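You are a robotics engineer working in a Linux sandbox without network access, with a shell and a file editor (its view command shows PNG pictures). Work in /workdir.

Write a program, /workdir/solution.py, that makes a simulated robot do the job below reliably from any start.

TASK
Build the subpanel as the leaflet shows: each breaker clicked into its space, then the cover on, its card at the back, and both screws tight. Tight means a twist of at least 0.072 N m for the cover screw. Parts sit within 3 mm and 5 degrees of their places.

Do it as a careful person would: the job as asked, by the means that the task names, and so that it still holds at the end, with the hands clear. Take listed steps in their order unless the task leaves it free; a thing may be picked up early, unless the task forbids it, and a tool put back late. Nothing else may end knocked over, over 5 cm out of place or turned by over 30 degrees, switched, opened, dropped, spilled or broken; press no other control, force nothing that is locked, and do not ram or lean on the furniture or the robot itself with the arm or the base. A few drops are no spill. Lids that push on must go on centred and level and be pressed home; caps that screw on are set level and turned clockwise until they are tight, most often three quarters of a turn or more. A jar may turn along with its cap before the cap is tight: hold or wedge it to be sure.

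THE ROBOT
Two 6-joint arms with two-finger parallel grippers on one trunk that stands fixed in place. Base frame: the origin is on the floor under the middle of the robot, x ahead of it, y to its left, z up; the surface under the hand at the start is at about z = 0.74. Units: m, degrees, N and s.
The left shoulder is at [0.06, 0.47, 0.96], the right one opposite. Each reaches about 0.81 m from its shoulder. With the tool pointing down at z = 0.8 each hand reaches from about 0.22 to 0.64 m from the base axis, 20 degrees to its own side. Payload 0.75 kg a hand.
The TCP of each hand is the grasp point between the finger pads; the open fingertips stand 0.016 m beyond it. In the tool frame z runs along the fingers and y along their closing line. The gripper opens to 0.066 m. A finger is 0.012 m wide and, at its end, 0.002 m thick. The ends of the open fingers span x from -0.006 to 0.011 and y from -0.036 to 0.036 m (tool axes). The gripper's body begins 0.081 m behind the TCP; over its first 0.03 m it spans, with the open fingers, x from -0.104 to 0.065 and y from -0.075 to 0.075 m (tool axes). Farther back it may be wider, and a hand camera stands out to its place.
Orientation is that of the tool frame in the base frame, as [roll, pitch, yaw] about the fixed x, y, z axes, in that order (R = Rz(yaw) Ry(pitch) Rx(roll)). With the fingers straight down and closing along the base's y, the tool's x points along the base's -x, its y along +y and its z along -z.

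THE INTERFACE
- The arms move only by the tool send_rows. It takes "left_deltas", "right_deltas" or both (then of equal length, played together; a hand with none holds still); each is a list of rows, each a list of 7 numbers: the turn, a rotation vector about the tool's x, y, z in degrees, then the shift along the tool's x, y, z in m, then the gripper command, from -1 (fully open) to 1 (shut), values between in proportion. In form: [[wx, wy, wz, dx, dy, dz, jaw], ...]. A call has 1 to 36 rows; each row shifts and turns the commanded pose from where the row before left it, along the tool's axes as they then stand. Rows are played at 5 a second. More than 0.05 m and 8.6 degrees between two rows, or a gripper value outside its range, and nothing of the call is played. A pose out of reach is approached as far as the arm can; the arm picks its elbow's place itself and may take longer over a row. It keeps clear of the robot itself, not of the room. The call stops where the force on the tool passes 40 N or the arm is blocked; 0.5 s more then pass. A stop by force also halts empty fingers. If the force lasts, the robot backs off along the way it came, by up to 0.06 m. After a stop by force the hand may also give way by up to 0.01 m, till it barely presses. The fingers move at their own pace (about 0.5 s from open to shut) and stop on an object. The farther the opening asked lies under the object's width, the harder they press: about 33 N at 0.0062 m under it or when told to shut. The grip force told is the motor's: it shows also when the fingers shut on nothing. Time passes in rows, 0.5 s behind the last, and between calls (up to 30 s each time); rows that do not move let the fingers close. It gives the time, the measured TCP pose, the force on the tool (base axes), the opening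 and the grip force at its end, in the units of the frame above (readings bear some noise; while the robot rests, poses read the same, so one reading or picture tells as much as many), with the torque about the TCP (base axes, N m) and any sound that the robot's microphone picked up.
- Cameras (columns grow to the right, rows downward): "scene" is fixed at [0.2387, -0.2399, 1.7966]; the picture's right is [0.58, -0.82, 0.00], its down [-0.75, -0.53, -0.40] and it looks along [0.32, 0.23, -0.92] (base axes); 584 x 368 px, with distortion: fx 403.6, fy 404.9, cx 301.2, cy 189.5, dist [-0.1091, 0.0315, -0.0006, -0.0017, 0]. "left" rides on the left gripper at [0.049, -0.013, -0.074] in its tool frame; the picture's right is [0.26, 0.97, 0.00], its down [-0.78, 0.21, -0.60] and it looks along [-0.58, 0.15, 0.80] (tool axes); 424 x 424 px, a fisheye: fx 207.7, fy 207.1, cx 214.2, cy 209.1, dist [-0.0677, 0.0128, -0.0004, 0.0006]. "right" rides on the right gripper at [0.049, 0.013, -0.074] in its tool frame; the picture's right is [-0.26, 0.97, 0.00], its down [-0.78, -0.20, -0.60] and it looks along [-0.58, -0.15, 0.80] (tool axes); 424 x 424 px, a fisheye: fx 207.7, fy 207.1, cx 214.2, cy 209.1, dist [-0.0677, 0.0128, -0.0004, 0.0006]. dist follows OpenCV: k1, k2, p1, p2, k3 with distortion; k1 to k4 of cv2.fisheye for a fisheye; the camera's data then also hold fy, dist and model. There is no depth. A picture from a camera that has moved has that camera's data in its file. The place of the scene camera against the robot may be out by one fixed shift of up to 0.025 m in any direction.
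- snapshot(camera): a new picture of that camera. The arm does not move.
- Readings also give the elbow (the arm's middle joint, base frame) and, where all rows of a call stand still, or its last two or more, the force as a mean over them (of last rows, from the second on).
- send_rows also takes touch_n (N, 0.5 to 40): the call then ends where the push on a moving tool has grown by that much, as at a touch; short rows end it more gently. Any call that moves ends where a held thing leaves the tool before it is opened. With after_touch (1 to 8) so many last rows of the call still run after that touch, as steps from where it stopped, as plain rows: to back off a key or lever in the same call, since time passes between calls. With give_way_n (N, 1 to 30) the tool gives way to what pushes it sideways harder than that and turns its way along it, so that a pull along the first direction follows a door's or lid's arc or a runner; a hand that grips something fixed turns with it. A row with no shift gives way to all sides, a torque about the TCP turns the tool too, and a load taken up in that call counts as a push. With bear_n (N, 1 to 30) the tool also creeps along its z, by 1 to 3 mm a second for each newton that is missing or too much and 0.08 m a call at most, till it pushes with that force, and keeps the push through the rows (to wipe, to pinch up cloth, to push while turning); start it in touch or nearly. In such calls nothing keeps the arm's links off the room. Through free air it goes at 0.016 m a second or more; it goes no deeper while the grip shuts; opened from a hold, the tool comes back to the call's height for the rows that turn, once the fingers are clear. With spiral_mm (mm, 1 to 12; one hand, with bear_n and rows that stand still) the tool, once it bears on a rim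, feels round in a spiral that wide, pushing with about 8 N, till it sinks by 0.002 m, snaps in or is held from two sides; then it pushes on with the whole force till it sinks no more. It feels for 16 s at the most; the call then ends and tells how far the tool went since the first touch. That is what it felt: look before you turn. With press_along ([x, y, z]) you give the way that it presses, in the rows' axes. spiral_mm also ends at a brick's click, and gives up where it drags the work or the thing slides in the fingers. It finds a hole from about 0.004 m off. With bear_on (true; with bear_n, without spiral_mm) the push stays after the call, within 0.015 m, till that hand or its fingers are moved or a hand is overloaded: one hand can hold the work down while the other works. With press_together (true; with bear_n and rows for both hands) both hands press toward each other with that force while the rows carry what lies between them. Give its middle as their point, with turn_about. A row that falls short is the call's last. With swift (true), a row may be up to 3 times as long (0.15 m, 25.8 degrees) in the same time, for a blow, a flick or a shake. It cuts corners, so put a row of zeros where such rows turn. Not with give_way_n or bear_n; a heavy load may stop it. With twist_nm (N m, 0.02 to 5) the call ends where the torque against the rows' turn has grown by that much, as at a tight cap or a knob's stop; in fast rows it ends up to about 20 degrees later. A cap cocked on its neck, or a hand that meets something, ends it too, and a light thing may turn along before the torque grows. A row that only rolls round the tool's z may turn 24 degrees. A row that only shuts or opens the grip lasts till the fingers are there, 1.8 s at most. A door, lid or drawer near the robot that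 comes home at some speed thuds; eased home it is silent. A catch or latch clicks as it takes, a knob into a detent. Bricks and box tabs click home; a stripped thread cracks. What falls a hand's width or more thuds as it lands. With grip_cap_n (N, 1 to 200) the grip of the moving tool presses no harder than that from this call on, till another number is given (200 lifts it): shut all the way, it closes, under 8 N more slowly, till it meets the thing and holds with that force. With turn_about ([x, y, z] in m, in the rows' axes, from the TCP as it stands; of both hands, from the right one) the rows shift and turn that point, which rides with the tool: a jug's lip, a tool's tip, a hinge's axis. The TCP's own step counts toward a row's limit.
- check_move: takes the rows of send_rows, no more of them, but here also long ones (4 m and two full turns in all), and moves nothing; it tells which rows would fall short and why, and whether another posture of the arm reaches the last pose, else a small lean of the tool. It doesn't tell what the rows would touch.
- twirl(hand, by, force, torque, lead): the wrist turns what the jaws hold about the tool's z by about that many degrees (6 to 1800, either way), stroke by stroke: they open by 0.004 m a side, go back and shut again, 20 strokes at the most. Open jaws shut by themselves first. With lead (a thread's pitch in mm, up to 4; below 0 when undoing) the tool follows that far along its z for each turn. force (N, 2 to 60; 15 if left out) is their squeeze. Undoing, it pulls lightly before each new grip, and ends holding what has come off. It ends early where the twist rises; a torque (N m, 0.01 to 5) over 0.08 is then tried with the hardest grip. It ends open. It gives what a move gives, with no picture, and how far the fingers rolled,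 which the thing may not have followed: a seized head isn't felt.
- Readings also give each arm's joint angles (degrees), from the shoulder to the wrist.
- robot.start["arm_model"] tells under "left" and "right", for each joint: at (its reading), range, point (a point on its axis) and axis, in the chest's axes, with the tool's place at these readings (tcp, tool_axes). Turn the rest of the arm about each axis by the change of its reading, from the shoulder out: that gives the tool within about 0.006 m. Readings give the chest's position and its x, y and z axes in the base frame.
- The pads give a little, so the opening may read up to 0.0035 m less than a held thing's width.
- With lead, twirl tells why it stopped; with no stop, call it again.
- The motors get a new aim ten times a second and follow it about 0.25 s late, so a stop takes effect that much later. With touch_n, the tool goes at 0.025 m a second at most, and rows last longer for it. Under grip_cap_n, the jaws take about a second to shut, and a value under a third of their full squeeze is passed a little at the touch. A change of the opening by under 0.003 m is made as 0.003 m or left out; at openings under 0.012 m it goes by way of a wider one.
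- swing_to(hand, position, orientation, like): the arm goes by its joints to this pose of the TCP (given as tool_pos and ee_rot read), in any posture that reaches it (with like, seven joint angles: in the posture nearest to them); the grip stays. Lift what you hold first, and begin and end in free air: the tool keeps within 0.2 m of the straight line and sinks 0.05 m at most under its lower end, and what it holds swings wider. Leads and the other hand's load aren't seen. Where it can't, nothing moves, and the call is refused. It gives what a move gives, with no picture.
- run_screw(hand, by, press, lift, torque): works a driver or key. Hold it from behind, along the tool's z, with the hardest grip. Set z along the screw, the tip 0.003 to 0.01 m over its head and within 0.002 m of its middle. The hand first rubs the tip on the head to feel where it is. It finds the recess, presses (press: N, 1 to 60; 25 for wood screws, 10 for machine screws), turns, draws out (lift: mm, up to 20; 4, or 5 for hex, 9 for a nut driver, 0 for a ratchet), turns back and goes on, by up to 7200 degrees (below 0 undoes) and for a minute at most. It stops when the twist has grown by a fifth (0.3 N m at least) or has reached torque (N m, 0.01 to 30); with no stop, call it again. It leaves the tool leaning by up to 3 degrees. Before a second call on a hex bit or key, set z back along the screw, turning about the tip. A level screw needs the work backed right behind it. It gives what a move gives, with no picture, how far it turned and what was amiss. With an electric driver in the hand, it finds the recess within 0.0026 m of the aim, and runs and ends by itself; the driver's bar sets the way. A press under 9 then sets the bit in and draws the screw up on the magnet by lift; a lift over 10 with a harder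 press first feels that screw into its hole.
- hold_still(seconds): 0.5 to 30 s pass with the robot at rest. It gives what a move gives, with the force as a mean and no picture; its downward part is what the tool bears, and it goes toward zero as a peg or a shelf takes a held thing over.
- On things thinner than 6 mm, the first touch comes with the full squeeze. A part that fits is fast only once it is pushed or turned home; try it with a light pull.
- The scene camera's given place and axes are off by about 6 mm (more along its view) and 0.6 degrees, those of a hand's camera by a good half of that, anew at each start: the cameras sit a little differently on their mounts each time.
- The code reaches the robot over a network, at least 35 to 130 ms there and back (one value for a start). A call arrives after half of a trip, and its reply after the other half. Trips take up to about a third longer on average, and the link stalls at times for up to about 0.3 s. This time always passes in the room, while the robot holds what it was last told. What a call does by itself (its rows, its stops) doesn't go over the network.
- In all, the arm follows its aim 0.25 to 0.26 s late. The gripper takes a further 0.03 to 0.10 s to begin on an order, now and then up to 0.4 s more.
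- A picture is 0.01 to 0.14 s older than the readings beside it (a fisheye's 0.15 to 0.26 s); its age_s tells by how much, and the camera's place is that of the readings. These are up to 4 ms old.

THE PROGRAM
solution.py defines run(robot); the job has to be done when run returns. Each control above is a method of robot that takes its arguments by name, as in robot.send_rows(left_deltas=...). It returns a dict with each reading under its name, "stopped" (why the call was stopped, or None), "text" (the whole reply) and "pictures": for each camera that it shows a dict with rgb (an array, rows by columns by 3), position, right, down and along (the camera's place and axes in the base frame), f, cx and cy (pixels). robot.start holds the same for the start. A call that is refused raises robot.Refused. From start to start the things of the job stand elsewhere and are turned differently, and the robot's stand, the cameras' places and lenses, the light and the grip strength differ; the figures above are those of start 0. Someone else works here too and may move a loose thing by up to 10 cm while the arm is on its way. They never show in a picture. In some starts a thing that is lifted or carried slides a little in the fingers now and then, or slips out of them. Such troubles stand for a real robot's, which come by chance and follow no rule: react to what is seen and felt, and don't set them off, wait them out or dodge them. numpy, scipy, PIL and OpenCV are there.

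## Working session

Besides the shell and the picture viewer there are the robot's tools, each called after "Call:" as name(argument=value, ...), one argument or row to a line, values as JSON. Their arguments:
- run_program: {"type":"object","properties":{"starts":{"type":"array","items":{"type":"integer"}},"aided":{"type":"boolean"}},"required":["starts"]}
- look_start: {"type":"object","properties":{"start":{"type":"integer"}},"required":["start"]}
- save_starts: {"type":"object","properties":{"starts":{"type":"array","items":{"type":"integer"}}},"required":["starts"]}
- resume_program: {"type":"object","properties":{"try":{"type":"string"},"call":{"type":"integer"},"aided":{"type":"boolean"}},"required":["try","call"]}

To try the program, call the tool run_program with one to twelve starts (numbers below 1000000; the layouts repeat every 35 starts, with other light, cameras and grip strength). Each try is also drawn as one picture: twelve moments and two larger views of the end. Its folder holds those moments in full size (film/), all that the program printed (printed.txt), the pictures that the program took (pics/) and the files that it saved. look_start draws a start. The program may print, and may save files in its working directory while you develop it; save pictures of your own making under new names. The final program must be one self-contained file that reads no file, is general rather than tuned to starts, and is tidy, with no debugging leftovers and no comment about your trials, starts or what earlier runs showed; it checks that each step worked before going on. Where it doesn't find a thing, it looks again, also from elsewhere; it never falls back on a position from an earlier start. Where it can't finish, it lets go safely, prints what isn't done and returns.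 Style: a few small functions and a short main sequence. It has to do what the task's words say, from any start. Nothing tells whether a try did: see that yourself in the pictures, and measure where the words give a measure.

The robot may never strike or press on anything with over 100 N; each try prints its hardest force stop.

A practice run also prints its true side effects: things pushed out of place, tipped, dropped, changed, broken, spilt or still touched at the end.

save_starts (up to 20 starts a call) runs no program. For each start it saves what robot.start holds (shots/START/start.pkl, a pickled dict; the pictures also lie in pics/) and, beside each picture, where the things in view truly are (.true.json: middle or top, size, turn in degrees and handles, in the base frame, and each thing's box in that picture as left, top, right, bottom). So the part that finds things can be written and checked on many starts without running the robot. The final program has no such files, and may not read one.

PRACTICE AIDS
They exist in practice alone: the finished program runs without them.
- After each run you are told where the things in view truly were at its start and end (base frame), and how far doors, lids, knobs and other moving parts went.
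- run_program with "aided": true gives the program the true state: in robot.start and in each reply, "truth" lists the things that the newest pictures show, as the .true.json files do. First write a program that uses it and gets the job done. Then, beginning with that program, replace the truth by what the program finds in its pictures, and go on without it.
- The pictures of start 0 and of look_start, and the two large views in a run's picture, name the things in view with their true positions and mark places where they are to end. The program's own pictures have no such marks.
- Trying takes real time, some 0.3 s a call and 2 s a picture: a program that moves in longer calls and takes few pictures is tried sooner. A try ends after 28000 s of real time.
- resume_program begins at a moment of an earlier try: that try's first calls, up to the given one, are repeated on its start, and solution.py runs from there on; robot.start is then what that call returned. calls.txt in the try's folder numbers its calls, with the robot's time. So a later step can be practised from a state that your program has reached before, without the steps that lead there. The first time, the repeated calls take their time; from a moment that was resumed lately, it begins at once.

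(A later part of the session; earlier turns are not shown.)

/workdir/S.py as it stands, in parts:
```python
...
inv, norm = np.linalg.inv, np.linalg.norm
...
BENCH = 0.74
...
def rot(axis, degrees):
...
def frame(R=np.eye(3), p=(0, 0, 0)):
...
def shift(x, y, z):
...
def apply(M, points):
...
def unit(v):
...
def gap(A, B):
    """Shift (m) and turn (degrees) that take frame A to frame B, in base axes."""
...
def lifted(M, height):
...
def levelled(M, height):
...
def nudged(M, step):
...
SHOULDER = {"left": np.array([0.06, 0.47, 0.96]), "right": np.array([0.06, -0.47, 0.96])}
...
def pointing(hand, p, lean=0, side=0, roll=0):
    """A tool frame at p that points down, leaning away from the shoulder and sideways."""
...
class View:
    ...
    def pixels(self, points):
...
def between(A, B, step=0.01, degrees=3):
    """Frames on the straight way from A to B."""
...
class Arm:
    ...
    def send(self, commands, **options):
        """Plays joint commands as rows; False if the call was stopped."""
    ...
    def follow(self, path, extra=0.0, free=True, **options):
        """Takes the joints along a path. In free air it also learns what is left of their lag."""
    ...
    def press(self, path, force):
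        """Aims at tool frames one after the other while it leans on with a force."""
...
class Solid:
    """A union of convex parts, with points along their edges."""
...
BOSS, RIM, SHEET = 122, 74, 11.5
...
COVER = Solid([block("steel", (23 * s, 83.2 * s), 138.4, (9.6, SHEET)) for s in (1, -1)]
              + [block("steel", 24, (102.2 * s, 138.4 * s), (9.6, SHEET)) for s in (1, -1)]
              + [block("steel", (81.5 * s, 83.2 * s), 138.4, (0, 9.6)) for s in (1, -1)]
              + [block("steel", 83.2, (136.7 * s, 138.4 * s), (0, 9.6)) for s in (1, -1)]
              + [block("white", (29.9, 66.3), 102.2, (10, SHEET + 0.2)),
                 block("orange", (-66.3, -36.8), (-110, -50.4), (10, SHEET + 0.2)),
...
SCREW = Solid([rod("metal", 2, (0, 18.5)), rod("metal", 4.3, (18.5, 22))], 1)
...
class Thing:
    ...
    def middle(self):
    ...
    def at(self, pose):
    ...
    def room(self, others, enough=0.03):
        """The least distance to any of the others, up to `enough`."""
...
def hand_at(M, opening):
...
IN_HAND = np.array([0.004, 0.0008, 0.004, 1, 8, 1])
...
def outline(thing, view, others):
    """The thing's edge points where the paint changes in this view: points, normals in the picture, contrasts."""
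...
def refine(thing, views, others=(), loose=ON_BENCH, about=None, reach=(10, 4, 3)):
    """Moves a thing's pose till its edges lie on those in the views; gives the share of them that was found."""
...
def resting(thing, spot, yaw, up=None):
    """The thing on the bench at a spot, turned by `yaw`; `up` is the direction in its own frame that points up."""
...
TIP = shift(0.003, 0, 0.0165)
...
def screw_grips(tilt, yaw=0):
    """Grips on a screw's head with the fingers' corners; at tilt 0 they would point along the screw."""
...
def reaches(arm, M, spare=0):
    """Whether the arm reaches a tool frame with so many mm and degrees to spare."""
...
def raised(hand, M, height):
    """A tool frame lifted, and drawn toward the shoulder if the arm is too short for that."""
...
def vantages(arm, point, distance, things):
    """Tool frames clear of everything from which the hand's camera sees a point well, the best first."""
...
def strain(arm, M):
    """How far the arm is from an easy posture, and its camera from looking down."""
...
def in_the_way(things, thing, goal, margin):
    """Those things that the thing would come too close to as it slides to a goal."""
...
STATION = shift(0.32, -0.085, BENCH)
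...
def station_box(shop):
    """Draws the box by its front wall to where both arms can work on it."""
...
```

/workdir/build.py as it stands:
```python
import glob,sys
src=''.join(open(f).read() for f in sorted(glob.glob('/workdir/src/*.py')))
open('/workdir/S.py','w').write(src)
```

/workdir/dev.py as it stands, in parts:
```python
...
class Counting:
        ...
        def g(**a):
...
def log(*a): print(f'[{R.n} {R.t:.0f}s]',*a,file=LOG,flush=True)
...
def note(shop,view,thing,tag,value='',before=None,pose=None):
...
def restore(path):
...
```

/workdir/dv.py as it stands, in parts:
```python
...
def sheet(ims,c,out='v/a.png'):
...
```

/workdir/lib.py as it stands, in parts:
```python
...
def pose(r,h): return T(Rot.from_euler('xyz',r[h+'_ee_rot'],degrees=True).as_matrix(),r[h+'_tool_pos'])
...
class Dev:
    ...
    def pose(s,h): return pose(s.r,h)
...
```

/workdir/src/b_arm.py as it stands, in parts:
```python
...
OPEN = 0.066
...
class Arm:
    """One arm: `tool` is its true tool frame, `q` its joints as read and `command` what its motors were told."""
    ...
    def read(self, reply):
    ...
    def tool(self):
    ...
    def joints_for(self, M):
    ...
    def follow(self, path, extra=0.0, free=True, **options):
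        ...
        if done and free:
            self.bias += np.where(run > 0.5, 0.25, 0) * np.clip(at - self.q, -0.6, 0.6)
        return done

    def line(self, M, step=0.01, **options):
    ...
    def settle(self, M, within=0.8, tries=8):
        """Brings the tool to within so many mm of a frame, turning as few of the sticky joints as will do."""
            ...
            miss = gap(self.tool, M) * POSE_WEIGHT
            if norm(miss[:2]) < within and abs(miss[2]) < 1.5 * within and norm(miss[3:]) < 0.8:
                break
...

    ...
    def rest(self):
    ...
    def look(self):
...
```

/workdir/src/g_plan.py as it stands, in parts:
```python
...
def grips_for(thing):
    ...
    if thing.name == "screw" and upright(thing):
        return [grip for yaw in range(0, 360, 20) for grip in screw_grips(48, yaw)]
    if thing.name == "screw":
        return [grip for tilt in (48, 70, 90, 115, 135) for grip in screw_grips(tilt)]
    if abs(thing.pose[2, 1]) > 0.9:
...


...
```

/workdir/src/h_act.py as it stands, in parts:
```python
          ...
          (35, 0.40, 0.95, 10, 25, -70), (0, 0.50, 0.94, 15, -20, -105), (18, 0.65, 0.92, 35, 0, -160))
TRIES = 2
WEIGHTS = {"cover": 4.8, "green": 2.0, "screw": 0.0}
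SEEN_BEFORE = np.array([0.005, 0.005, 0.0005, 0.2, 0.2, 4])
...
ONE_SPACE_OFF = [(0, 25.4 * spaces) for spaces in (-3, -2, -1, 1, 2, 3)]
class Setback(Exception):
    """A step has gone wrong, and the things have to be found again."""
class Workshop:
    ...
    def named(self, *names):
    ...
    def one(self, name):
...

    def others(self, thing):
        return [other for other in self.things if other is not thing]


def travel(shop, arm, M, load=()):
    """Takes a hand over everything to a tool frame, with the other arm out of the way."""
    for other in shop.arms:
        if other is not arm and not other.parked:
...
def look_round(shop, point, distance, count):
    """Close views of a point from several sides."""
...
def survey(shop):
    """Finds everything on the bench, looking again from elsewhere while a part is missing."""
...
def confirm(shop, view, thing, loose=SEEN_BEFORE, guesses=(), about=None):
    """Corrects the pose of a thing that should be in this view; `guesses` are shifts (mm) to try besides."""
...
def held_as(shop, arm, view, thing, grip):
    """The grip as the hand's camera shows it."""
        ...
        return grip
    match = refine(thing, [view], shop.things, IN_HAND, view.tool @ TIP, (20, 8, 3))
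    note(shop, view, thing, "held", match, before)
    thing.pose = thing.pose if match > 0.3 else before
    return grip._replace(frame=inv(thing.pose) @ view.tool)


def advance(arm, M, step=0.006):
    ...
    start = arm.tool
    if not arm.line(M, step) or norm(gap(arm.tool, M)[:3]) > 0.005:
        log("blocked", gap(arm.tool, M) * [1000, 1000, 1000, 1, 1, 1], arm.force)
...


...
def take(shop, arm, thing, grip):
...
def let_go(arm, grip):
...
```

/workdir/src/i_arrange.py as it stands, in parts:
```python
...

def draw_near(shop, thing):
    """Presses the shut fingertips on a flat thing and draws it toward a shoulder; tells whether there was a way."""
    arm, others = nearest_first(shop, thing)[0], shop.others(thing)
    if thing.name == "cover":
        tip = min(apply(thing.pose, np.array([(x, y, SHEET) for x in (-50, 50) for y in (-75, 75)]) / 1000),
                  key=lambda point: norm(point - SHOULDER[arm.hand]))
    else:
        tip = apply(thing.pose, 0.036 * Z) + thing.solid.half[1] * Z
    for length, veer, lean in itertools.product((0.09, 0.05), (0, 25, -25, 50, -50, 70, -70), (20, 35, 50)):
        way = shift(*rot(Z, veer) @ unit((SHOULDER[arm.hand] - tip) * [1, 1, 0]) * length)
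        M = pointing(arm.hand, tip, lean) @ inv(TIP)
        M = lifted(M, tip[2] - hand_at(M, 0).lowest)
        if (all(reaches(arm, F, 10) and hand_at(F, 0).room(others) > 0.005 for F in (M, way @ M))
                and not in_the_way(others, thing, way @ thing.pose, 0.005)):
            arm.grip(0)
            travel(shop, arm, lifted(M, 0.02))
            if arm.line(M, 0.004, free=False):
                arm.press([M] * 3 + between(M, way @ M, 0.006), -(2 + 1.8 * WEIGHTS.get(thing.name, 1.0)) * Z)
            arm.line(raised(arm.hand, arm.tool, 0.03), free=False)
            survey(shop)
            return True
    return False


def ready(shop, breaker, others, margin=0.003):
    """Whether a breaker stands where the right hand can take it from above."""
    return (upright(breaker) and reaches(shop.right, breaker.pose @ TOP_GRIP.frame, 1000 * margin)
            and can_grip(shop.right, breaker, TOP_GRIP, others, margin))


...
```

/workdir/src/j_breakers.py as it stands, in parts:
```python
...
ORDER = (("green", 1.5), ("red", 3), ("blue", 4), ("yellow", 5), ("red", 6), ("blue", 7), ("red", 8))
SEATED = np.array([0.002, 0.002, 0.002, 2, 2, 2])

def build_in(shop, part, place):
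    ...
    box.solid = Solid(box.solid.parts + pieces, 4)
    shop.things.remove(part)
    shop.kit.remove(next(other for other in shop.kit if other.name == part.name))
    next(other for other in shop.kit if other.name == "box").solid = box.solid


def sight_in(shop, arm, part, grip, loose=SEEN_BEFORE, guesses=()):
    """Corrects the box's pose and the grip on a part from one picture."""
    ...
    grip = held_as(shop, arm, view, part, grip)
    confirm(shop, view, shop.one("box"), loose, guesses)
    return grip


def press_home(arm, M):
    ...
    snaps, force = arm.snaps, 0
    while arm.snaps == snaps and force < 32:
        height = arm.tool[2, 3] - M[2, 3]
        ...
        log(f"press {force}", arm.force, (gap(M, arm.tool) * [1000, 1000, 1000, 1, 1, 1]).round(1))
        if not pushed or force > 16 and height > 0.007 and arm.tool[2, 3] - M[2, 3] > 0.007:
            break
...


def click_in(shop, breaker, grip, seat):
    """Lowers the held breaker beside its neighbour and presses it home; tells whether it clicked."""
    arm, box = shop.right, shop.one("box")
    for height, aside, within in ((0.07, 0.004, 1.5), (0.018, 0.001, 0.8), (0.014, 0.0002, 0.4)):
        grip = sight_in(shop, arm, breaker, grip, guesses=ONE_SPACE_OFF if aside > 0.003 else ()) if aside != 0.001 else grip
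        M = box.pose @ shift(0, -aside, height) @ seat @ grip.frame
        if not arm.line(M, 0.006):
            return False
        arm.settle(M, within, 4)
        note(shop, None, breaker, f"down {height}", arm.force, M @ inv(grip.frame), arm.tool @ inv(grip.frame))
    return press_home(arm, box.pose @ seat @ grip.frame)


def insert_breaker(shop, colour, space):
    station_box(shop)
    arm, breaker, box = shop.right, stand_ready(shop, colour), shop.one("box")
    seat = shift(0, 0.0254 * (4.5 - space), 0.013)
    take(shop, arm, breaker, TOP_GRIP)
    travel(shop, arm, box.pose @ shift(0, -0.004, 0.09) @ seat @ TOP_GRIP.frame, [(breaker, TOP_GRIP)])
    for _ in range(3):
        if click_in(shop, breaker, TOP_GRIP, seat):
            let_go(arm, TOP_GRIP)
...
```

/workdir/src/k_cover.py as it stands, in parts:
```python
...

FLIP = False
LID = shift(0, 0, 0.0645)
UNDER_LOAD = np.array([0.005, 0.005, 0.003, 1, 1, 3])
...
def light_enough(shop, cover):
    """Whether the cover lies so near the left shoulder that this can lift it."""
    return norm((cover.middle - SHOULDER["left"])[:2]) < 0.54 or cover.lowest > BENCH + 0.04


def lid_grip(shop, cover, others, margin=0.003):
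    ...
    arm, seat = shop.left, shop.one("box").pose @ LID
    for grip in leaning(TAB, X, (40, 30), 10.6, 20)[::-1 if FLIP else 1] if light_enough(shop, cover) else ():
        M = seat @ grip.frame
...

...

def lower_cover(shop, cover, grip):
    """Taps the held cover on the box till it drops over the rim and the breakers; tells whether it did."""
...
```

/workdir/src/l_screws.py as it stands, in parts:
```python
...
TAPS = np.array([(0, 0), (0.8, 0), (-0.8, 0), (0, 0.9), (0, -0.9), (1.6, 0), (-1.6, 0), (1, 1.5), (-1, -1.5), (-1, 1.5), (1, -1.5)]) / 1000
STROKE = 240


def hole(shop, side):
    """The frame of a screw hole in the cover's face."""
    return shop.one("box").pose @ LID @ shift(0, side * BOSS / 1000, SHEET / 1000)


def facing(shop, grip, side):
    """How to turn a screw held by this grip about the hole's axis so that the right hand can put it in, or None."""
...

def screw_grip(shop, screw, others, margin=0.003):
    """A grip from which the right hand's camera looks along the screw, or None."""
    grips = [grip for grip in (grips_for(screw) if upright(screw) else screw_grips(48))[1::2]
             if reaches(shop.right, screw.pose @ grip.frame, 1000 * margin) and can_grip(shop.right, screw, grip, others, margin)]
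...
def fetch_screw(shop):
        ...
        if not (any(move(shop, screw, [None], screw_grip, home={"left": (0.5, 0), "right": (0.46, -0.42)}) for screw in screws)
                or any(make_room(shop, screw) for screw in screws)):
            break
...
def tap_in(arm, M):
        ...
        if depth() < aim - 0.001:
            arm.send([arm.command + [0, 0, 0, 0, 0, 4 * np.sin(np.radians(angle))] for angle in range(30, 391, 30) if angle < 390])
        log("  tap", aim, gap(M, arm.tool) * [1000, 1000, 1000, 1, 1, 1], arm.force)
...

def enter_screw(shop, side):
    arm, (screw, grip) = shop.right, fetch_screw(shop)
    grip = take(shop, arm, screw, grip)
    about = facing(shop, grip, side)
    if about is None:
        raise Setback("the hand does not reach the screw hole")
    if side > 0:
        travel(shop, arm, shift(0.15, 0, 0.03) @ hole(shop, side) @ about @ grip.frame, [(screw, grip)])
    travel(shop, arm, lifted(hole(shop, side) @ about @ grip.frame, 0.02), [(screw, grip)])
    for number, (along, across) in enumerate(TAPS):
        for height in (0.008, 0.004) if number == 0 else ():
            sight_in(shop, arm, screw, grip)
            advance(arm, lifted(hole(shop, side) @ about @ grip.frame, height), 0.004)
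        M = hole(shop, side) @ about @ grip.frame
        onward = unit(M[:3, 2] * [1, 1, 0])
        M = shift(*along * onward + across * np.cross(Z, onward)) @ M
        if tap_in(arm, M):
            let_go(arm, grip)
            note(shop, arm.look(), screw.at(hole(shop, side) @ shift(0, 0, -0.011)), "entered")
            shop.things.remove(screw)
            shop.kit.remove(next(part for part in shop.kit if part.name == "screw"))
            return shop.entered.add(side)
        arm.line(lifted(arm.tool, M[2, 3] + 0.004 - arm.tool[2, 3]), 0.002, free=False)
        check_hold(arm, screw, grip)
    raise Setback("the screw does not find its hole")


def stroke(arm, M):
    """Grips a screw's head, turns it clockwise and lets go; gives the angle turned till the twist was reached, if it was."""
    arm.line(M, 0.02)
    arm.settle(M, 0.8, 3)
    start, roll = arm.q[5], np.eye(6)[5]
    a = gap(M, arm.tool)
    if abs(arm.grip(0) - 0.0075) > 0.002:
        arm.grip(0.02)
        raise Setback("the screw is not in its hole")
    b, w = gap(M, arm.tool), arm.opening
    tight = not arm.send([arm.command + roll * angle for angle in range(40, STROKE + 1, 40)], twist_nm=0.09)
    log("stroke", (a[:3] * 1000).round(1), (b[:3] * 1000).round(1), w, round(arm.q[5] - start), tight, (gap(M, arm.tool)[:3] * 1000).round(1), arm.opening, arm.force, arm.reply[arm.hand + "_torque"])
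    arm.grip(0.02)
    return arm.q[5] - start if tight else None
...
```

```bash
cd /workdir && export OMP_NUM_THREADS=1 && python3 - <<'E'
import re
def sub(f,a,b,n=1):
    s=open(f).read();assert s.count(a)>=1,(f,a);open(f,'w').write(s.replace(a,b,n))
sub('src/b_arm.py','np.where(run > 0.5, 0.25, 0) * np.clip(at - self.q, -0.6, 0.6)','np.where(run > 0.5, 0.45, 0) * np.clip(at - self.q, -1, 1)')
sub('src/b_arm.py','norm(miss[3:]) < 0.8:','norm(miss[3:]) < max(0.8, within / 2):')
sub('src/h_act.py','''    match = refine(thing, [view], shop.things, IN_HAND, view.tool @ TIP, (20, 8, 3))
    note(shop, view, thing, "held", match, before)
    thing.pose = thing.pose if match > 0.3 else before
''','''    options = {reach: thing.at(before) for reach in ((6, 3), (12, 5, 3), (24, 8, 3))}
    match, reach = max((refine(option, [view], shop.others(thing), IN_HAND, view.tool @ TIP, reach) - reach[0] / 500, reach)
                       for reach, option in options.items())
    thing.pose = options[reach].pose if match > 0.3 else before
    note(shop, view, thing, "held", match, before)
''')
sub('src/h_act.py','if not arm.line(M, step) or norm(gap(arm.tool, M)[:3]) > 0.005:','if not arm.line(M, step) or arm.settle(M, 3, 3) > 8:')
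sub('src/j_breakers.py','''    while arm.snaps == snaps and force < 32:''','''    while arm.snaps == snaps and force < 38:''')
sub('src/j_breakers.py','force > 16 and height','force > 11 and height')
s=open('src/j_breakers.py').read()
a=s.index('def click_in');b=s.index('def insert_breaker')
s=s[:a]+'''def click_in(shop, breaker, grip, seat):
    """Lowers the held breaker beside its neighbour and presses it home; tells whether it clicked."""
    arm, box = shop.right, shop.one("box")

    def hover(x, y, height, within):
        M = box.pose @ shift(x, y, height) @ seat @ grip.frame
        done = arm.line(M, 0.006) and arm.settle(M, within, 4) < 5
        note(shop, None, breaker, f"down {height}", arm.force, M @ inv(grip.frame), arm.tool @ inv(grip.frame))
        return done
    grip = sight_in(shop, arm, breaker, grip, guesses=ONE_SPACE_OFF)
    if not (hover(0, -0.004, 0.07, 1.5) and hover(0, -0.001, 0.018, 0.8)):
        return False
    for x, y in NUDGES[:5]:
        grip = sight_in(shop, arm, breaker, grip)
        if not hover(x, y, 0.014, 0.4) or press_home(arm, box.pose @ shift(x, y, 0) @ seat @ grip.frame):
            break
        arm.line(lifted(box.pose @ seat @ grip.frame, 0.018), 0.003, free=False)
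    return False


'''+s[b:]
s=s.replace('''        if not hover(x, y, 0.014, 0.4) or press_home(arm, box.pose @ shift(x, y, 0) @ seat @ grip.frame):
            break
''','''        if not hover(x, y, 0.014, 0.4):
            break
        if press_home(arm, box.pose @ shift(x, y, 0) @ seat @ grip.frame):
            return True
''')
s=s.replace('''SEATED = np''','''NUDGES = np.array([(0, 0), (0, 0.6), (0, -0.6), (0.8, 0.3), (-0.8, -0.3), (0, 0), (0, 1), (0, -1), (1, -0.5), (-1, 0.5)]) / 1000
SEATED = np''')
s=s.replace('''def sight_in(shop, arm, part, grip, loose=SEEN_BEFORE, guesses=()):''','''def sight_in(shop, arm, part, grip, guesses=()):''').replace('''confirm(shop, view, shop.one("box"), loose, guesses)''','''confirm(shop, view, shop.one("box"), guesses=guesses)''')
s=s.replace('''    for _ in range(3):
        if click_in''','''    for _ in range(2):
        if click_in''')
open('src/j_breakers.py','w').write(s)

s=open('src/k_cover.py').read()
s=s.replace('FLIP = False\n','').replace('[::-1 if FLIP else 1]','')
s=re.sub(r'UNDER_LOAD = .*\nNUDGES = .*\n','HANGING = np.array([0.005, 0.005, 0.005, 3, 3, 3])\nSTANDING = np.array([0.005, 0.005, 0.002, 0.5, 0.5, 3])\n',s)
s=s.replace('cover.lowest > BENCH + 0.04','cover.middle[2] > BENCH + 0.025')
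a=s.index('def lower_cover')
s=s[:a]+'''def watch_box(shop, grip):
    """Leaves the right hand where its camera sees the box, clear of the cover and the left hand to come."""
    arm, box = shop.right, shop.one("box")
    seat = box.pose @ LID
    coming = [thing for height in (0, 0.04, 0.08) for thing in (
        Thing("cover", COVER, lifted(seat, height) @ shift(0, -0.02, 0)),
        hand_at(lifted(seat @ grip.frame, height) @ shift(0, 0, 0.02), OPEN))]
    M = next(vantages(arm, apply(seat, (0, -0.05, 0)), 0.22, shop.things + coming), None)
    if M is None:
        raise Setback("the box cannot be watched")
    arm.grip(OPEN)
    travel(shop, arm, M)
    arm.rest()
    arm.parked = True
    confirm(shop, arm.look(), box, STANDING, ONE_SPACE_OFF)


def watched(shop, cover, grip):
    """The grip on the cover as both cameras show it."""
    arm = shop.left
    held_as(shop, arm, arm.look(), cover, grip)
    view, before = shop.right.look(), cover.pose
    match = refine(cover, [view], shop.things + [hand_at(arm.tool, arm.opening)], HANGING, reach=(16, 6, 3))
    note(shop, view, cover, "watched", match, before)
    log("  off", gap(shop.one("box").pose @ LID, cover.pose) * [1000, 1000, 1000, 1, 1, 1])
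    if match < 0.3:
        raise Setback("the cover is not seen over the box")
    return grip._replace(frame=inv(cover.pose) @ arm.tool)


def off_seat(shop, cover):
    """How far the cover's worst corner is from its place on the box."""
    return abs(apply(inv(shop.one("box").pose @ LID) @ cover.pose, COVER.corners) - COVER.corners).max()


def lower_cover(shop, cover, grip):
    """Taps the held cover on the box till it drops over the rim and the breakers; tells whether it did."""
    arm, seat = shop.left, shop.one("box").pose @ LID
    for height in (0.035, 0.016):
        seen = watched(shop, cover, grip)
        advance(arm, lifted(seat @ seen.frame, height))
    for x, y in np.vstack([NUDGES[:1], NUDGES]):
        M = seat @ shift(x, y, 0) @ watched(shop, cover, grip).frame
        arm.settle(lifted(M, 0.012), 0.4, 5)
        log("hover", gap(M, arm.tool) * [1000, 1000, 1000, 1, 1, 1], arm.force)
        for height in (0.006, 0.001, -0.003):
            arm.line(lifted(M, height), 0.002, free=False)
            log("  tap", height, gap(M, arm.tool) * [1000, 1000, 1000, 1, 1, 1], arm.force)
            if arm.tool[2, 3] - M[2, 3] > height + 0.0035:
                break
        seen = watched(shop, cover, grip)
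        if off_seat(shop, cover) < 0.003:
            return True
        arm.line(lifted(seat @ seen.frame, 0.015), 0.003, free=False)
    return False


def seated(shop, cover):
    """Whether a close look shows the cover down on the box at all four corners."""
    box = shop.one("box")
    if off_seat(shop, cover) > 0.012:
        return False
    views = look_round(shop, apply(box.pose, (0, 0, 0.07)), 0.2, 3)
    box.pose = levelled(box.pose, BENCH)
    for thing, loose in ((cover, HANGING), (box, STANDING), (cover, HANGING)):
        match = refine(thing, views, shop.things, loose)
    for view in views:
        note(shop, view, cover, "seated", match, box.pose @ LID)
    return match > 0.3 and off_seat(shop, cover) < 0.003


def put_cover_on(shop):
    for _ in range(4):
        if seated(shop, shop.one("cover")):
            return build_in(shop, shop.one("cover"), LID)
        station_box(shop)
        cover, grip = fetch_cover(shop)
        watch_box(shop, grip)
        take(shop, shop.left, cover, grip)
        travel(shop, shop.left, lifted(shop.one("box").pose @ LID @ grip.frame, 0.055), [(cover, grip)])
        if not lower_cover(shop, cover, grip):
            break
        let_go(shop.left, grip)
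    raise Setback("the cover does not go down on the box")
'''
open('src/k_cover.py','w').write(s)
E
python3 build.py; cat > t_f.py <<'E'
import dev
from dev import *
from dv import *
shop=restore('034_start10/cp_b8');arm=shop.right;box=shop.one('box');cover=shop.one('cover')
cover.pose=resting(Thing('cover',COVER,np.eye(4)),np.array([.47,.29,0]),0).pose
grip=lid_grip(shop,cover,shop.others(cover));print(grip.frame)
def tv(shop,arm,M,load=()):
    c=inv(box.pose)@M@arm.mount;print('camera',c[:3,3],'axis',c[:3,2],'tip',apply(inv(box.pose)@M,[0,0,.016]),'q',arm.joints_for(M));raise KeyError
S.travel=tv;Arm.grip=lambda*a:0
for dx,dy,yaw in((0,0,0),(.012,.012,12),(-.012,-.012,-12),(.012,-.012,-12),(-.012,.012,12)):
    box.pose=nudged(STATION,np.array([dx,dy,0,0,0,yaw]));g=lid_grip(shop,cover,shop.others(cover));print(dx,dy,yaw,g is not None and np.degrees(np.arccos(-g.frame[2,2])))
    try: watch_box(shop,g)
    except KeyError: pass
E
python3 t_f.py
```

```text
[[ 0.      1.      0.     -0.0496]
 [ 0.766   0.     -0.6428  0.0083]
 [-0.6428  0.     -0.766   0.0329]
 [ 0.      0.      0.      1.    ]]
0 0 0 40.00000000000001
camera [ 0.0198 -0.1446  0.2951] axis [ 0.2922  0.5894 -0.7532] tip [ 0.0395 -0.0888  0.2106] q [ 35.9229  14.7539  91.1713  16.6356  76.6004 -26.6398]
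0.012 0.012 12 29.999999999999993
camera [ 0.0497 -0.0853  0.2759] axis [-0.3844 -0.2639 -0.8846] tip [ 0.0139 -0.1004  0.1803] q [ 35.9959  17.8694  92.614   17.1947  71.9037 112.8312]
-0.012 -0.012 -12 40.00000000000001
camera [ 0.0415 -0.1373  0.2951] axis [ 0.1458  0.6415 -0.7532] tip [ 0.0475 -0.0785  0.2106] q [ 36.5151  10.9515  96.6     16.7185  75.4217 -28.1445]
0.012 -0.012 -12 40.00000000000001
camera [ 0.0374 -0.1391  0.2951] axis [ 0.1754  0.634  -0.7532] tip [ 0.0461 -0.0807  0.2106] q [ 34.5071  13.4483  93.0614  16.6669  76.1666 -27.153 ]
-0.012 0.012 12 29.999999999999993
camera [ 0.0512 -0.0832  0.2759] axis [-0.3727 -0.2802 -0.8846] tip [ 0.0161 -0.0997  0.1803] q [ 37.879   15.3965  96.3342  17.3107  70.946  111.8122]
```

```bash
cd /workdir && export OMP_NUM_THREADS=1 && python3 - <<'E'
def sub(f,a,b,n=1):
    s=open(f).read();assert s.count(a)>=1,(f,a);open(f,'w').write(s.replace(a,b,n))
sub('src/k_cover.py','''    coming = [thing for height in (0, 0.04, 0.08) for thing in (
        Thing("cover", COVER, lifted(seat, height) @ shift(0, -0.02, 0)),
        hand_at(lifted(seat @ grip.frame, height) @ shift(0, 0, 0.02), OPEN))]
    M = next(vantages(arm, apply(seat, (0, -0.05, 0)), 0.22, shop.things + coming), None)
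    if M is None:
        raise Setback("the box cannot be watched")
''','''    coming = [Thing("cover", COVER, lifted(seat, height) @ shift(0, -0.02, 0)) for height in (0, 0.04, 0.08)]
    M = next((M for M in vantages(arm, apply(seat, (0, -0.06, 0)), 0.21, shop.things + coming)
              if apply(inv(seat), hand_at(M, OPEN).middle)[1] < -0.2), None)
    if M is None:
        raise Setback("the box cannot be watched")
''')
sub('src/k_cover.py','def watch_box(shop, grip):','def watch_box(shop):')
sub('src/k_cover.py','watch_box(shop, grip)','watch_box(shop)')
sub('t_f.py','watch_box(shop,g)','watch_box(shop)')
sub('t_f.py',"'q',arm.joints_for(M))","'q',arm.joints_for(M),'room',[hand_at(M,OPEN).room([hand_at(lifted(box.pose@LID@g.frame,h),OPEN)],.2).round(3) for h in(0,.08)])")
E
python3 build.py; python3 t_f.py | tail -10
```

```text
0 0 0 40.00000000000001
camera [ 0.0236 -0.1331  0.2919] axis [-0.1659 -0.1491 -0.9748] tip [ 0.0081 -0.1352  0.1899] q [ 29.5063  -0.544  118.2574  27.5285  56.5143  93.8463] room [np.float64(0.092), np.float64(0.092)]
0.012 0.012 12 29.999999999999993
camera [-0.041  -0.1446  0.2853] axis [ 0.4723  0.0082 -0.8814] tip [-0.0003 -0.1335  0.1912] q [ 29.6356   5.0511 110.9446  26.8718  57.2601  26.3115] room [np.float64(0.059), np.float64(0.044)]
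-0.012 -0.012 -12 40.00000000000001
camera [ 0.0404 -0.1253  0.2919] axis [-0.1255 -0.1844 -0.9748] tip [ 0.0258 -0.1311  0.1899] q [ 29.53    -4.2927 122.6393  27.7876  56.8181  91.8411] room [np.float64(0.09), np.float64(0.081)]
0.012 -0.012 -12 40.00000000000001
camera [ 0.0372 -0.1272  0.2919] axis [-0.1341 -0.1783 -0.9748] tip [ 0.0224 -0.1322  0.1899] q [ 27.9917  -1.9153 119.8925  27.6382  56.5853  93.1144] room [np.float64(0.093), np.float64(0.084)]
-0.012 0.012 12 29.999999999999993
camera [-0.0373 -0.1463  0.2853] axis [ 0.4715  0.0285 -0.8814] tip [ 0.0029 -0.1334  0.1912] q [ 31.1523   2.6675 114.0162  27.1502  57.1174  25.0202] room [np.float64(0.058), np.float64(0.044)]
```

```bash
cd /workdir && export OMP_NUM_THREADS=1 && rm -f v/a.png && cat > t_v2.py <<'E'
from vw import *
ims=[]
for a in sys.argv[4:]:
    r,*n=a.split(':')
    for v in chosen(load(r),n):
        th=v.things;c=th[0].middle if th[0].solid.radius<.12 else apply(v.tool,[.003,0,.03]);h=int(sys.argv[2]);sc=int(sys.argv[3])
        u=np.round(v.pixels(c)).astype(int);u=np.clip(u,h,423-h);im=cv2.resize((255*(v.rgb[u[1]-h:u[1]+h,u[0]-h:u[0]+h]/255.)**.8).astype(np.uint8),None,fx=sc,fy=sc,interpolation=cv2.INTER_CUBIC)
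        for p in v.pixels(outline(th[0],v,th[1:])[0]): cv2.circle(im,tuple(np.round((p-u+h+.5)*sc-.5).astype(int).tolist()),0,(0,255,0),-1)
        cv2.putText(im,v.tag,(3,14),0,.45,(255,255,0));ims.append(im)
sheet(ims,int(sys.argv[1]))
E
grep -h "entered\|pinched" runs/034_start16/log.txt | cut -c1-100; python3 t_v2.py 4 40 4 034_start10:145:146:147:148 034_start12:110:111:112:113
```

```text
[711 1323s] pinched screw 0.0 [0. 0. 0. 0. 0. 0.] v124 truth cover screw [-4.2 -9.3 -0.5] tilt 82
[738 1370s] entered screw   v127 truth cover screw [-2.4 -4.7 -2.4] tilt 0
[748 1393s] pinched screw 0.0 [0. 0. 0. 0. 0. 0.] v129 truth cover screw [-3.4 -9.6  0.5] tilt 82
[776 1455s] pinched screw 0.0 [0. 0. 0. 0. 0. 0.] v134 truth cover screw [-6.1 -5.7 -0.5] tilt 82
[891 1692s] pinched screw 0.0 [ 2.   1.6  0.  -0.   0.   2.6] v142 truth cover screw [-7.9 -6.7 -0.5
[1005 1924s] pinched screw 0.0 [0. 0. 0. 0. 0. 0.] v150 truth cover screw [-5.8 -6.5  0.5] tilt 82
```

View /workdir/v/a.png

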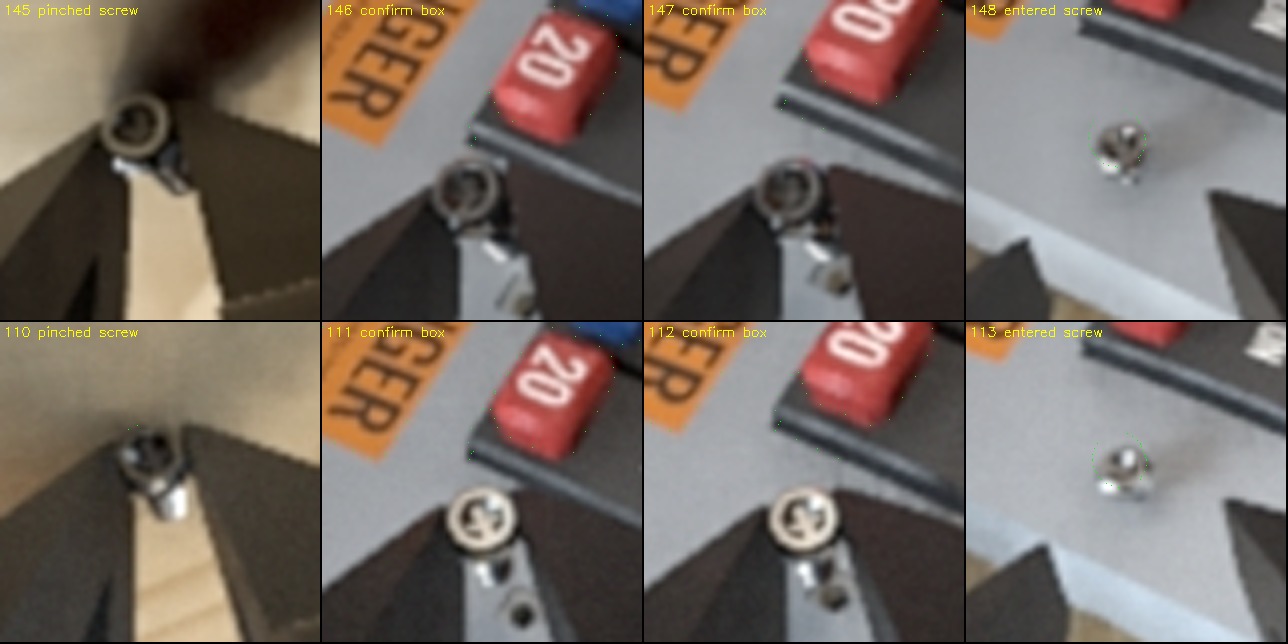

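```bash
cd /workdir && export OMP_NUM_THREADS=1 && python3 - <<'E'
def sub(f,a,b,n=1):
    s=open(f).read();assert s.count(a)>=1,(f,a);open(f,'w').write(s.replace(a,b,n))
s=open('src/l_screws.py').read()
a=s.index('def facing');b=s.index('def screw_grip(')
s=s[:a]+'''def over_hole(shop, grip, side):
    """A screw's frame in the box, tip on the cover's face, that gives the right hand the most room with this grip."""
    arm, box, options = shop.right, shop.one("box"), []
    for yaw in range(0, 360, 5):
        M = box.pose @ hole(side) @ frame(rot(Z, yaw)) @ grip.frame
        if reaches(arm, lifted(M, 0.02), 5) and reaches(arm, lifted(M, -0.01), 5):
            room = hand_at(lifted(M, -0.009), NARROW).room(shop.named("box", "stand", "leaflet"), 0.002)
            options.append((-room, strain(arm, M), yaw))
    if not options or min(options)[0] > 0.002:
        raise Setback("the hand does not reach the screw hole")
    log("facing", min(options), arm.joints_for(box.pose @ hole(side) @ frame(rot(Z, min(options)[2])) @ grip.frame))
    return hole(side) @ frame(rot(Z, min(options)[2]))


'''+s[b:]
s=s.replace('''def hole(shop, side):
    """The frame of a screw hole in the cover's face."""
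    return shop.one("box").pose @ LID @ shift(0, side * BOSS / 1000, SHEET / 1000)''','''def hole(side):
    """Where in the box a screw's hole meets the cover's face."""
    return LID @ shift(0, side * BOSS / 1000, SHEET / 1000)''')
s=s.replace('STROKE = 240','STROKE, NARROW = 240, 0.017')
s=s.replace('''                or any(make_room(shop, screw) for screw in screws)):''','''                or any(make_room(shop, screw) for screw in screws) or any(draw_near(shop, screw) for screw in screws)):''')
s=s.replace("for angle in range(30, 391, 30) if angle < 390","for angle in range(30, 361, 30)")
a=s.index('def enter_screw')
s=s[:a]+'''def enter_screw(shop, side):
    arm, box, (screw, grip) = shop.right, shop.one("box"), fetch_screw(shop)
    grip = take(shop, arm, screw, grip)
    place = over_hole(shop, grip, side) @ grip.frame
    travel(shop, arm, lifted(box.pose @ place, 0.02), [(screw, grip)])
    for height in (0.008, 0.004):
        sight_in(shop, arm, screw, grip)
        advance(arm, lifted(box.pose @ place, height), 0.004)
    onward = unit((box.pose @ place)[:3, 2] * [1, 1, 0])
    for along, across in TAPS:
        M = shift(*along * onward + across * np.cross(Z, onward)) @ box.pose @ place
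        if tap_in(arm, M):
            let_go(arm, grip._replace(opening=NARROW))
            note(shop, arm.look(), screw.at(box.pose @ hole(side) @ shift(0, 0, -0.011)), "entered")
            shop.use_up(screw)
            return shop.entered.add(side)
        arm.line(lifted(arm.tool, M[2, 3] + 0.004 - arm.tool[2, 3]), 0.002, free=False)
        sight_in(shop, arm, screw, grip)
    raise Setback("the screw does not find its hole")


def stroke(arm, M):
    """Grips a screw's head, turns it clockwise and lets go; gives the angle turned till the twist was reached, if it was."""
    arm.line(M, 0.02)
    arm.settle(M, 0.8, 3)
    start, roll = arm.q[5], np.eye(6)[5]
    a = gap(M, arm.tool)
    if abs(arm.grip(0) - 0.0075) > 0.002:
        arm.grip(NARROW)
        raise Setback("the screw is not in its hole")
    b, w, t0 = gap(M, arm.tool), arm.opening, arm.reply[arm.hand + "_torque"]
    tight = not arm.send([arm.command + roll * angle for angle in range(40, STROKE + 1, 40)], twist_nm=0.09)
    log("stroke", (a[:3] * 1000).round(1), (b[:3] * 1000).round(1), w, round(arm.q[5] - start), tight, (gap(M, arm.tool)[:3] * 1000).round(1), arm.opening, arm.reply[arm.hand + "_grip_force"], t0[2], arm.reply[arm.hand + "_torque"][2], (arm.reply["stopped"] or "")[:150])
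    arm.grip(NARROW)
    return arm.q[5] - start if tight else None


def tighten_screw(shop, side):
    arm, box = shop.left if side > 0 else shop.right, shop.one("box")

    def over(height):
        return pointing(arm.hand, (box.pose @ hole(side))[:3, 3] + (0.0175 + height) * Z, roll=-STROKE / 2)
    arm.grip(NARROW)
    travel(shop, arm, over(0.03))
    confirm(shop, arm.look(), box)
    advance(arm, over(0.014))
    arm.settle(over(0.014), 1, 3)
    stops = 0
    for count in range(16):
        if count % 3 == 0:
            confirm(shop, arm.look(), box)
        turned = stroke(arm, over(0))
        arm.follow([arm.q - np.eye(6)[5] * angle for angle in np.linspace(0, arm.q[5] - arm.joints_for(over(0))[5], 8)[1:]])
        stops = stops + 1 if turned is not None and turned < 60 else 0
        if stops == 3:
            break
    arm.line(over(0.04))
    note(shop, arm.look(), Thing("screw", SCREW, box.pose @ hole(side) @ shift(0, 0, -0.0185)), "tight")
    if stops < 3:
        raise Setback("the screw does not get tight")
'''
open('src/l_screws.py','w').write(s)
sub('src/h_act.py','''    def others(self, thing):
        return [other for other in self.things if other is not thing]
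''','''    def others(self, thing):
        return [other for other in self.things if other is not thing]

    def use_up(self, part):
        self.things.remove(part)
        self.kit.remove(next(other for other in self.kit if other.name == part.name))
''')
sub('src/j_breakers.py','''    shop.things.remove(part)
    shop.kit.remove(next(other for other in shop.kit if other.name == part.name))
''','''    shop.use_up(part)
''')
s=open('src/i_arrange.py').read()
a=s.index('def draw_near');b=s.index('def ready')
s=s[:a]+'''def draw_near(shop, thing):
    """Draws a thing toward a shoulder with the fingertips, on it or behind it; tells whether there was a way."""
    arm, others = nearest_first(shop, thing)[0], shop.others(thing)
    inward, opening = unit((SHOULDER[arm.hand] - thing.middle) * [1, 1, 0]), 0.0
    if thing.name == "cover":
        tip = max(apply(thing.pose, np.array([(x, y, SHEET) for x in (-50, 50) for y in (-75, 75)]) / 1000), key=inward.dot)
    elif thing.name == "screw":
        tip, opening = apply(thing.pose, 0.0135 * Z) - 0.016 * inward - 0.003 * Z, 0.008
    else:
        tip = apply(thing.pose, 0.036 * Z) + thing.solid.half[1] * Z
    for length, veer, lean in itertools.product((0.09, 0.05), (0, 25, -25, 50, -50, 70, -70), (20, 35, 50, 60)):
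        way = shift(*rot(Z, veer) @ inward * length)
        M = pointing(arm.hand, tip, lean) @ inv(TIP)
        M = lifted(M, tip[2] - hand_at(M, opening).lowest)
        if (all(reaches(arm, F, 10) and hand_at(F, opening).room(others) > 0.005 for F in between(M, way @ M, 0.03) + [M])
                and not in_the_way(others, thing, way @ thing.pose, 0.005)):
            arm.grip(opening)
            travel(shop, arm, lifted(M, 0.025))
            advance(arm, lifted(M, 0.01))
            if arm.line(M, 0.004, free=False):
                arm.press([M] * 3 + between(M, way @ M, 0.006), -(3.5 + 1.6 * WEIGHTS.get(thing.name, 1.0)) * Z)
            log("drawn", thing.name, gap(way @ M, arm.tool) * [1000, 1000, 1000, 1, 1, 1], arm.force)
            arm.line(raised(arm.hand, arm.tool, 0.03), free=False)
            survey(shop)
            return True
    return False


'''+s[b:]
open('src/i_arrange.py','w').write(s)
E
python3 build.py; cat > t_f.py <<'E'
import dev
from dev import *
shop=restore('034_start10/cp_in-1');arm=shop.right;box=shop.one('box');S.log=lambda*a:print(*a)
for dx,dy,yaw in((0,0,0),(.012,.012,12),(-.012,-.012,-12),(.012,-.012,-12),(-.012,.012,12),(.012,.012,-12)):
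    box.pose=nudged(STATION,np.array([dx,dy,0,0,0,yaw]))
    for side in(-1,1):
        try: over_hole(shop,screw_grips(48)[1],side)
        except Setback as e: print(e)
E
python3 t_f.py; sed -i 's/^TRIES = 2/TRIES = 3/' src/h_act.py; python3 build.py
```

```text
facing (-0.002, np.float64(3.7317795451659492), 195) [ 37.7814  46.4988  73.5174  11.6529 105.3311  16.4531]
facing (np.float64(0.00018893309485994159), np.float64(28.132555542945298), 145) [48.0633 58.4193 49.6895 43.1448 84.0863 68.321 ]
facing (-0.002, np.float64(8.781162707019973), 185) [ 37.277   54.9423  56.6531  10.586  114.046   16.558 ]
facing (np.float64(0.00037907980135168384), np.float64(26.117621426124387), 130) [49.606  55.6019 55.3327 44.5698 79.0139 69.0591]
facing (-0.002, np.float64(3.7530738871897924), 195) [35.8524 38.1719 90.0716 18.2562 94.8181 21.6332]
facing (np.float64(-0.0017658234030132058), np.float64(29.95697380095106), 160) [46.2479 60.5734 45.3705 41.8155 88.9254 66.7631]
facing (-0.002, np.float64(5.092574769697784), 195) [34.2582 41.2564 83.95   17.2946 98.1114 21.6056]
facing (np.float64(-0.0014824122300112208), np.float64(37.88477359715456), 350) [ 76.7312  58.8678  48.7906 -52.4552  83.4146 -74.4005]
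facing (-0.002, np.float64(2.277903243167259), 195) [ 41.636   52.3677  61.8024   5.9553 112.6835  10.4331]
facing (np.float64(0.00037907980135168384), np.float64(24.406184124553285), 130) [51.4843 51.9649 62.6077 45.6843 75.34   67.3646]
facing (-0.002, np.float64(8.065785727082257), 195) [36.5783 43.4402 79.6082 18.996  99.3649 24.2338]
facing (np.float64(0.00018893309485994159), np.float64(26.119342549844887), 145) [45.8342 58.1408 50.2476 45.2402 76.9339 74.3082]
```

```bash
cd /workdir && export OMP_NUM_THREADS=1 && cat > t_f.py <<'E'
import dev
from dev import *
shop=restore('034_start10/cp_in-1');arm=shop.right;box=shop.one('box');box.pose=STATION
for tilt in(48,42,38):
 grip=screw_grips(tilt)[1]
 s=resting(Thing('screw',SCREW,frame(rot(Y,82))),np.array([.5,-.4,0]),0);H=hand_at(s.pose@grip.frame,grip.opening)
 print('tilt',tilt,'parts over bench',[round((apply(H.pose,np.array(c)/1000)[:,2].min()-BENCH)*1e3) for _,c in H.solid.parts])
 for yaw in range(85,170,10):
    M=box.pose@hole(1)@frame(rot(Z,yaw))@grip.frame;H=hand_at(lifted(M,-.009),NARROW)
    print('  ',yaw,reaches(arm,lifted(M,.02),5) and reaches(arm,lifted(M,-.01),5),[round(Thing('p',Solid([p],2),H.pose).room([box],.02)*1e3,1) for p in H.solid.parts[:4]])
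E
python3 t_f.py
```

```text
tilt 48 parts over bench [1, 1, 58, 113, 38, 104]
   85 True [np.float64(1.2), np.float64(-4.6), np.float64(11.5), np.float64(-15.1)]
   95 True [np.float64(2.1), np.float64(-2.3), np.float64(11.4), np.float64(-10.9)]
   105 True [np.float64(2.2), np.float64(-3.4), np.float64(11.7), np.float64(-6.5)]
   115 True [np.float64(2.2), np.float64(-4.3), np.float64(12.6), np.float64(-0.1)]
   125 True [np.float64(2.2), np.float64(-0.5), np.float64(11.3), np.float64(-0.1)]
   135 True [np.float64(2.2), np.float64(1.3), np.float64(15.9), np.float64(0.2)]
   145 True [np.float64(2.2), np.float64(0.6), np.float64(19.8), np.float64(10.8)]
   155 False [np.float64(2.2), np.float64(1.0), 20.0, np.float64(18.4)]
   165 False [np.float64(2.2), np.float64(2.2), 20.0, 20.0]
tilt 42 parts over bench [1, 1, 50, 110, 28, 92]
   85 True [np.float64(2.3), np.float64(-3.6), np.float64(18.2), np.float64(-1.7)]
   95 True [np.float64(2.7), np.float64(-2.4), np.float64(18.7), np.float64(-0.7)]
   105 True [np.float64(2.7), np.float64(-3.4), np.float64(18.2), np.float64(7.2)]
   115 True [np.float64(2.7), np.float64(-4.0), np.float64(17.6), np.float64(13.0)]
   125 True [np.float64(2.7), np.float64(-0.3), np.float64(18.8), np.float64(13.5)]
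   135 True [np.float64(2.7), np.float64(1.4), np.float64(19.3), np.float64(14.4)]
   145 True [np.float64(2.7), np.float64(1.7), 20.0, np.float64(18.1)]
   155 False [np.float64(2.7), np.float64(1.4), 20.0, 20.0]
   165 False [np.float64(2.7), np.float64(2.7), 20.0, 20.0]
tilt 38 parts over bench [1, 1, 44, 108, 20, 83]
   85 True [np.float64(3.0), np.float64(-1.8), 20.0, np.float64(5.5)]
   95 True [np.float64(3.0), np.float64(-1.0), 20.0, np.float64(7.5)]
   105 True [np.float64(3.0), np.float64(-3.4), 20.0, np.float64(13.6)]
   115 True [np.float64(3.0), np.float64(-3.8), 20.0, np.float64(16.2)]
   125 True [np.float64(3.0), np.float64(-0.1), 20.0, 20.0]
   135 True [np.float64(3.0), np.float64(1.2), 20.0, 20.0]
   145 True [np.float64(3.0), np.float64(1.6), 20.0, 20.0]
   155 False [np.float64(3.0), np.float64(1.8), 20.0, 20.0]
   165 False [np.float64(3.0), np.float64(3.0), 20.0, 20.0]
```

```bash
cd /workdir && export OMP_NUM_THREADS=1 && sed -i 's/screw_grips(48, yaw)/screw_grips(43, yaw)/; s/for tilt in (48, 70, 90, 115, 135) for grip in screw_grips/for tilt in (43, 65, 90, 115, 135) for grip in screw_grips/' src/g_plan.py && sed -i 's/screw_grips(48))/screw_grips(43))/; s/hand_at(lifted(M, -0.009), NARROW)/hand_at(lifted(M, -0.009), 0.014)/; s/grip._replace(opening=NARROW)/grip._replace(opening=0.014)/' src/l_screws.py && python3 build.py && grep -n "43" src/g_plan.py src/l_screws.py | cut -c1-150
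```

```text
src/g_plan.py:36:        (60.3 + depth * max(0, np.tan(np.radians(tilt - 70)))) * Z, X, [tilt], 43, 15, depth - half)]
src/g_plan.py:55:        return [grip for yaw in range(0, 360, 20) for grip in screw_grips(43, yaw)]
src/g_plan.py:57:        return [grip for tilt in (43, 65, 90, 115, 135) for grip in screw_grips(tilt)]
src/l_screws.py:30:    grips = [grip for grip in (grips_for(screw) if upright(screw) else screw_grips(43))[1::2]
```

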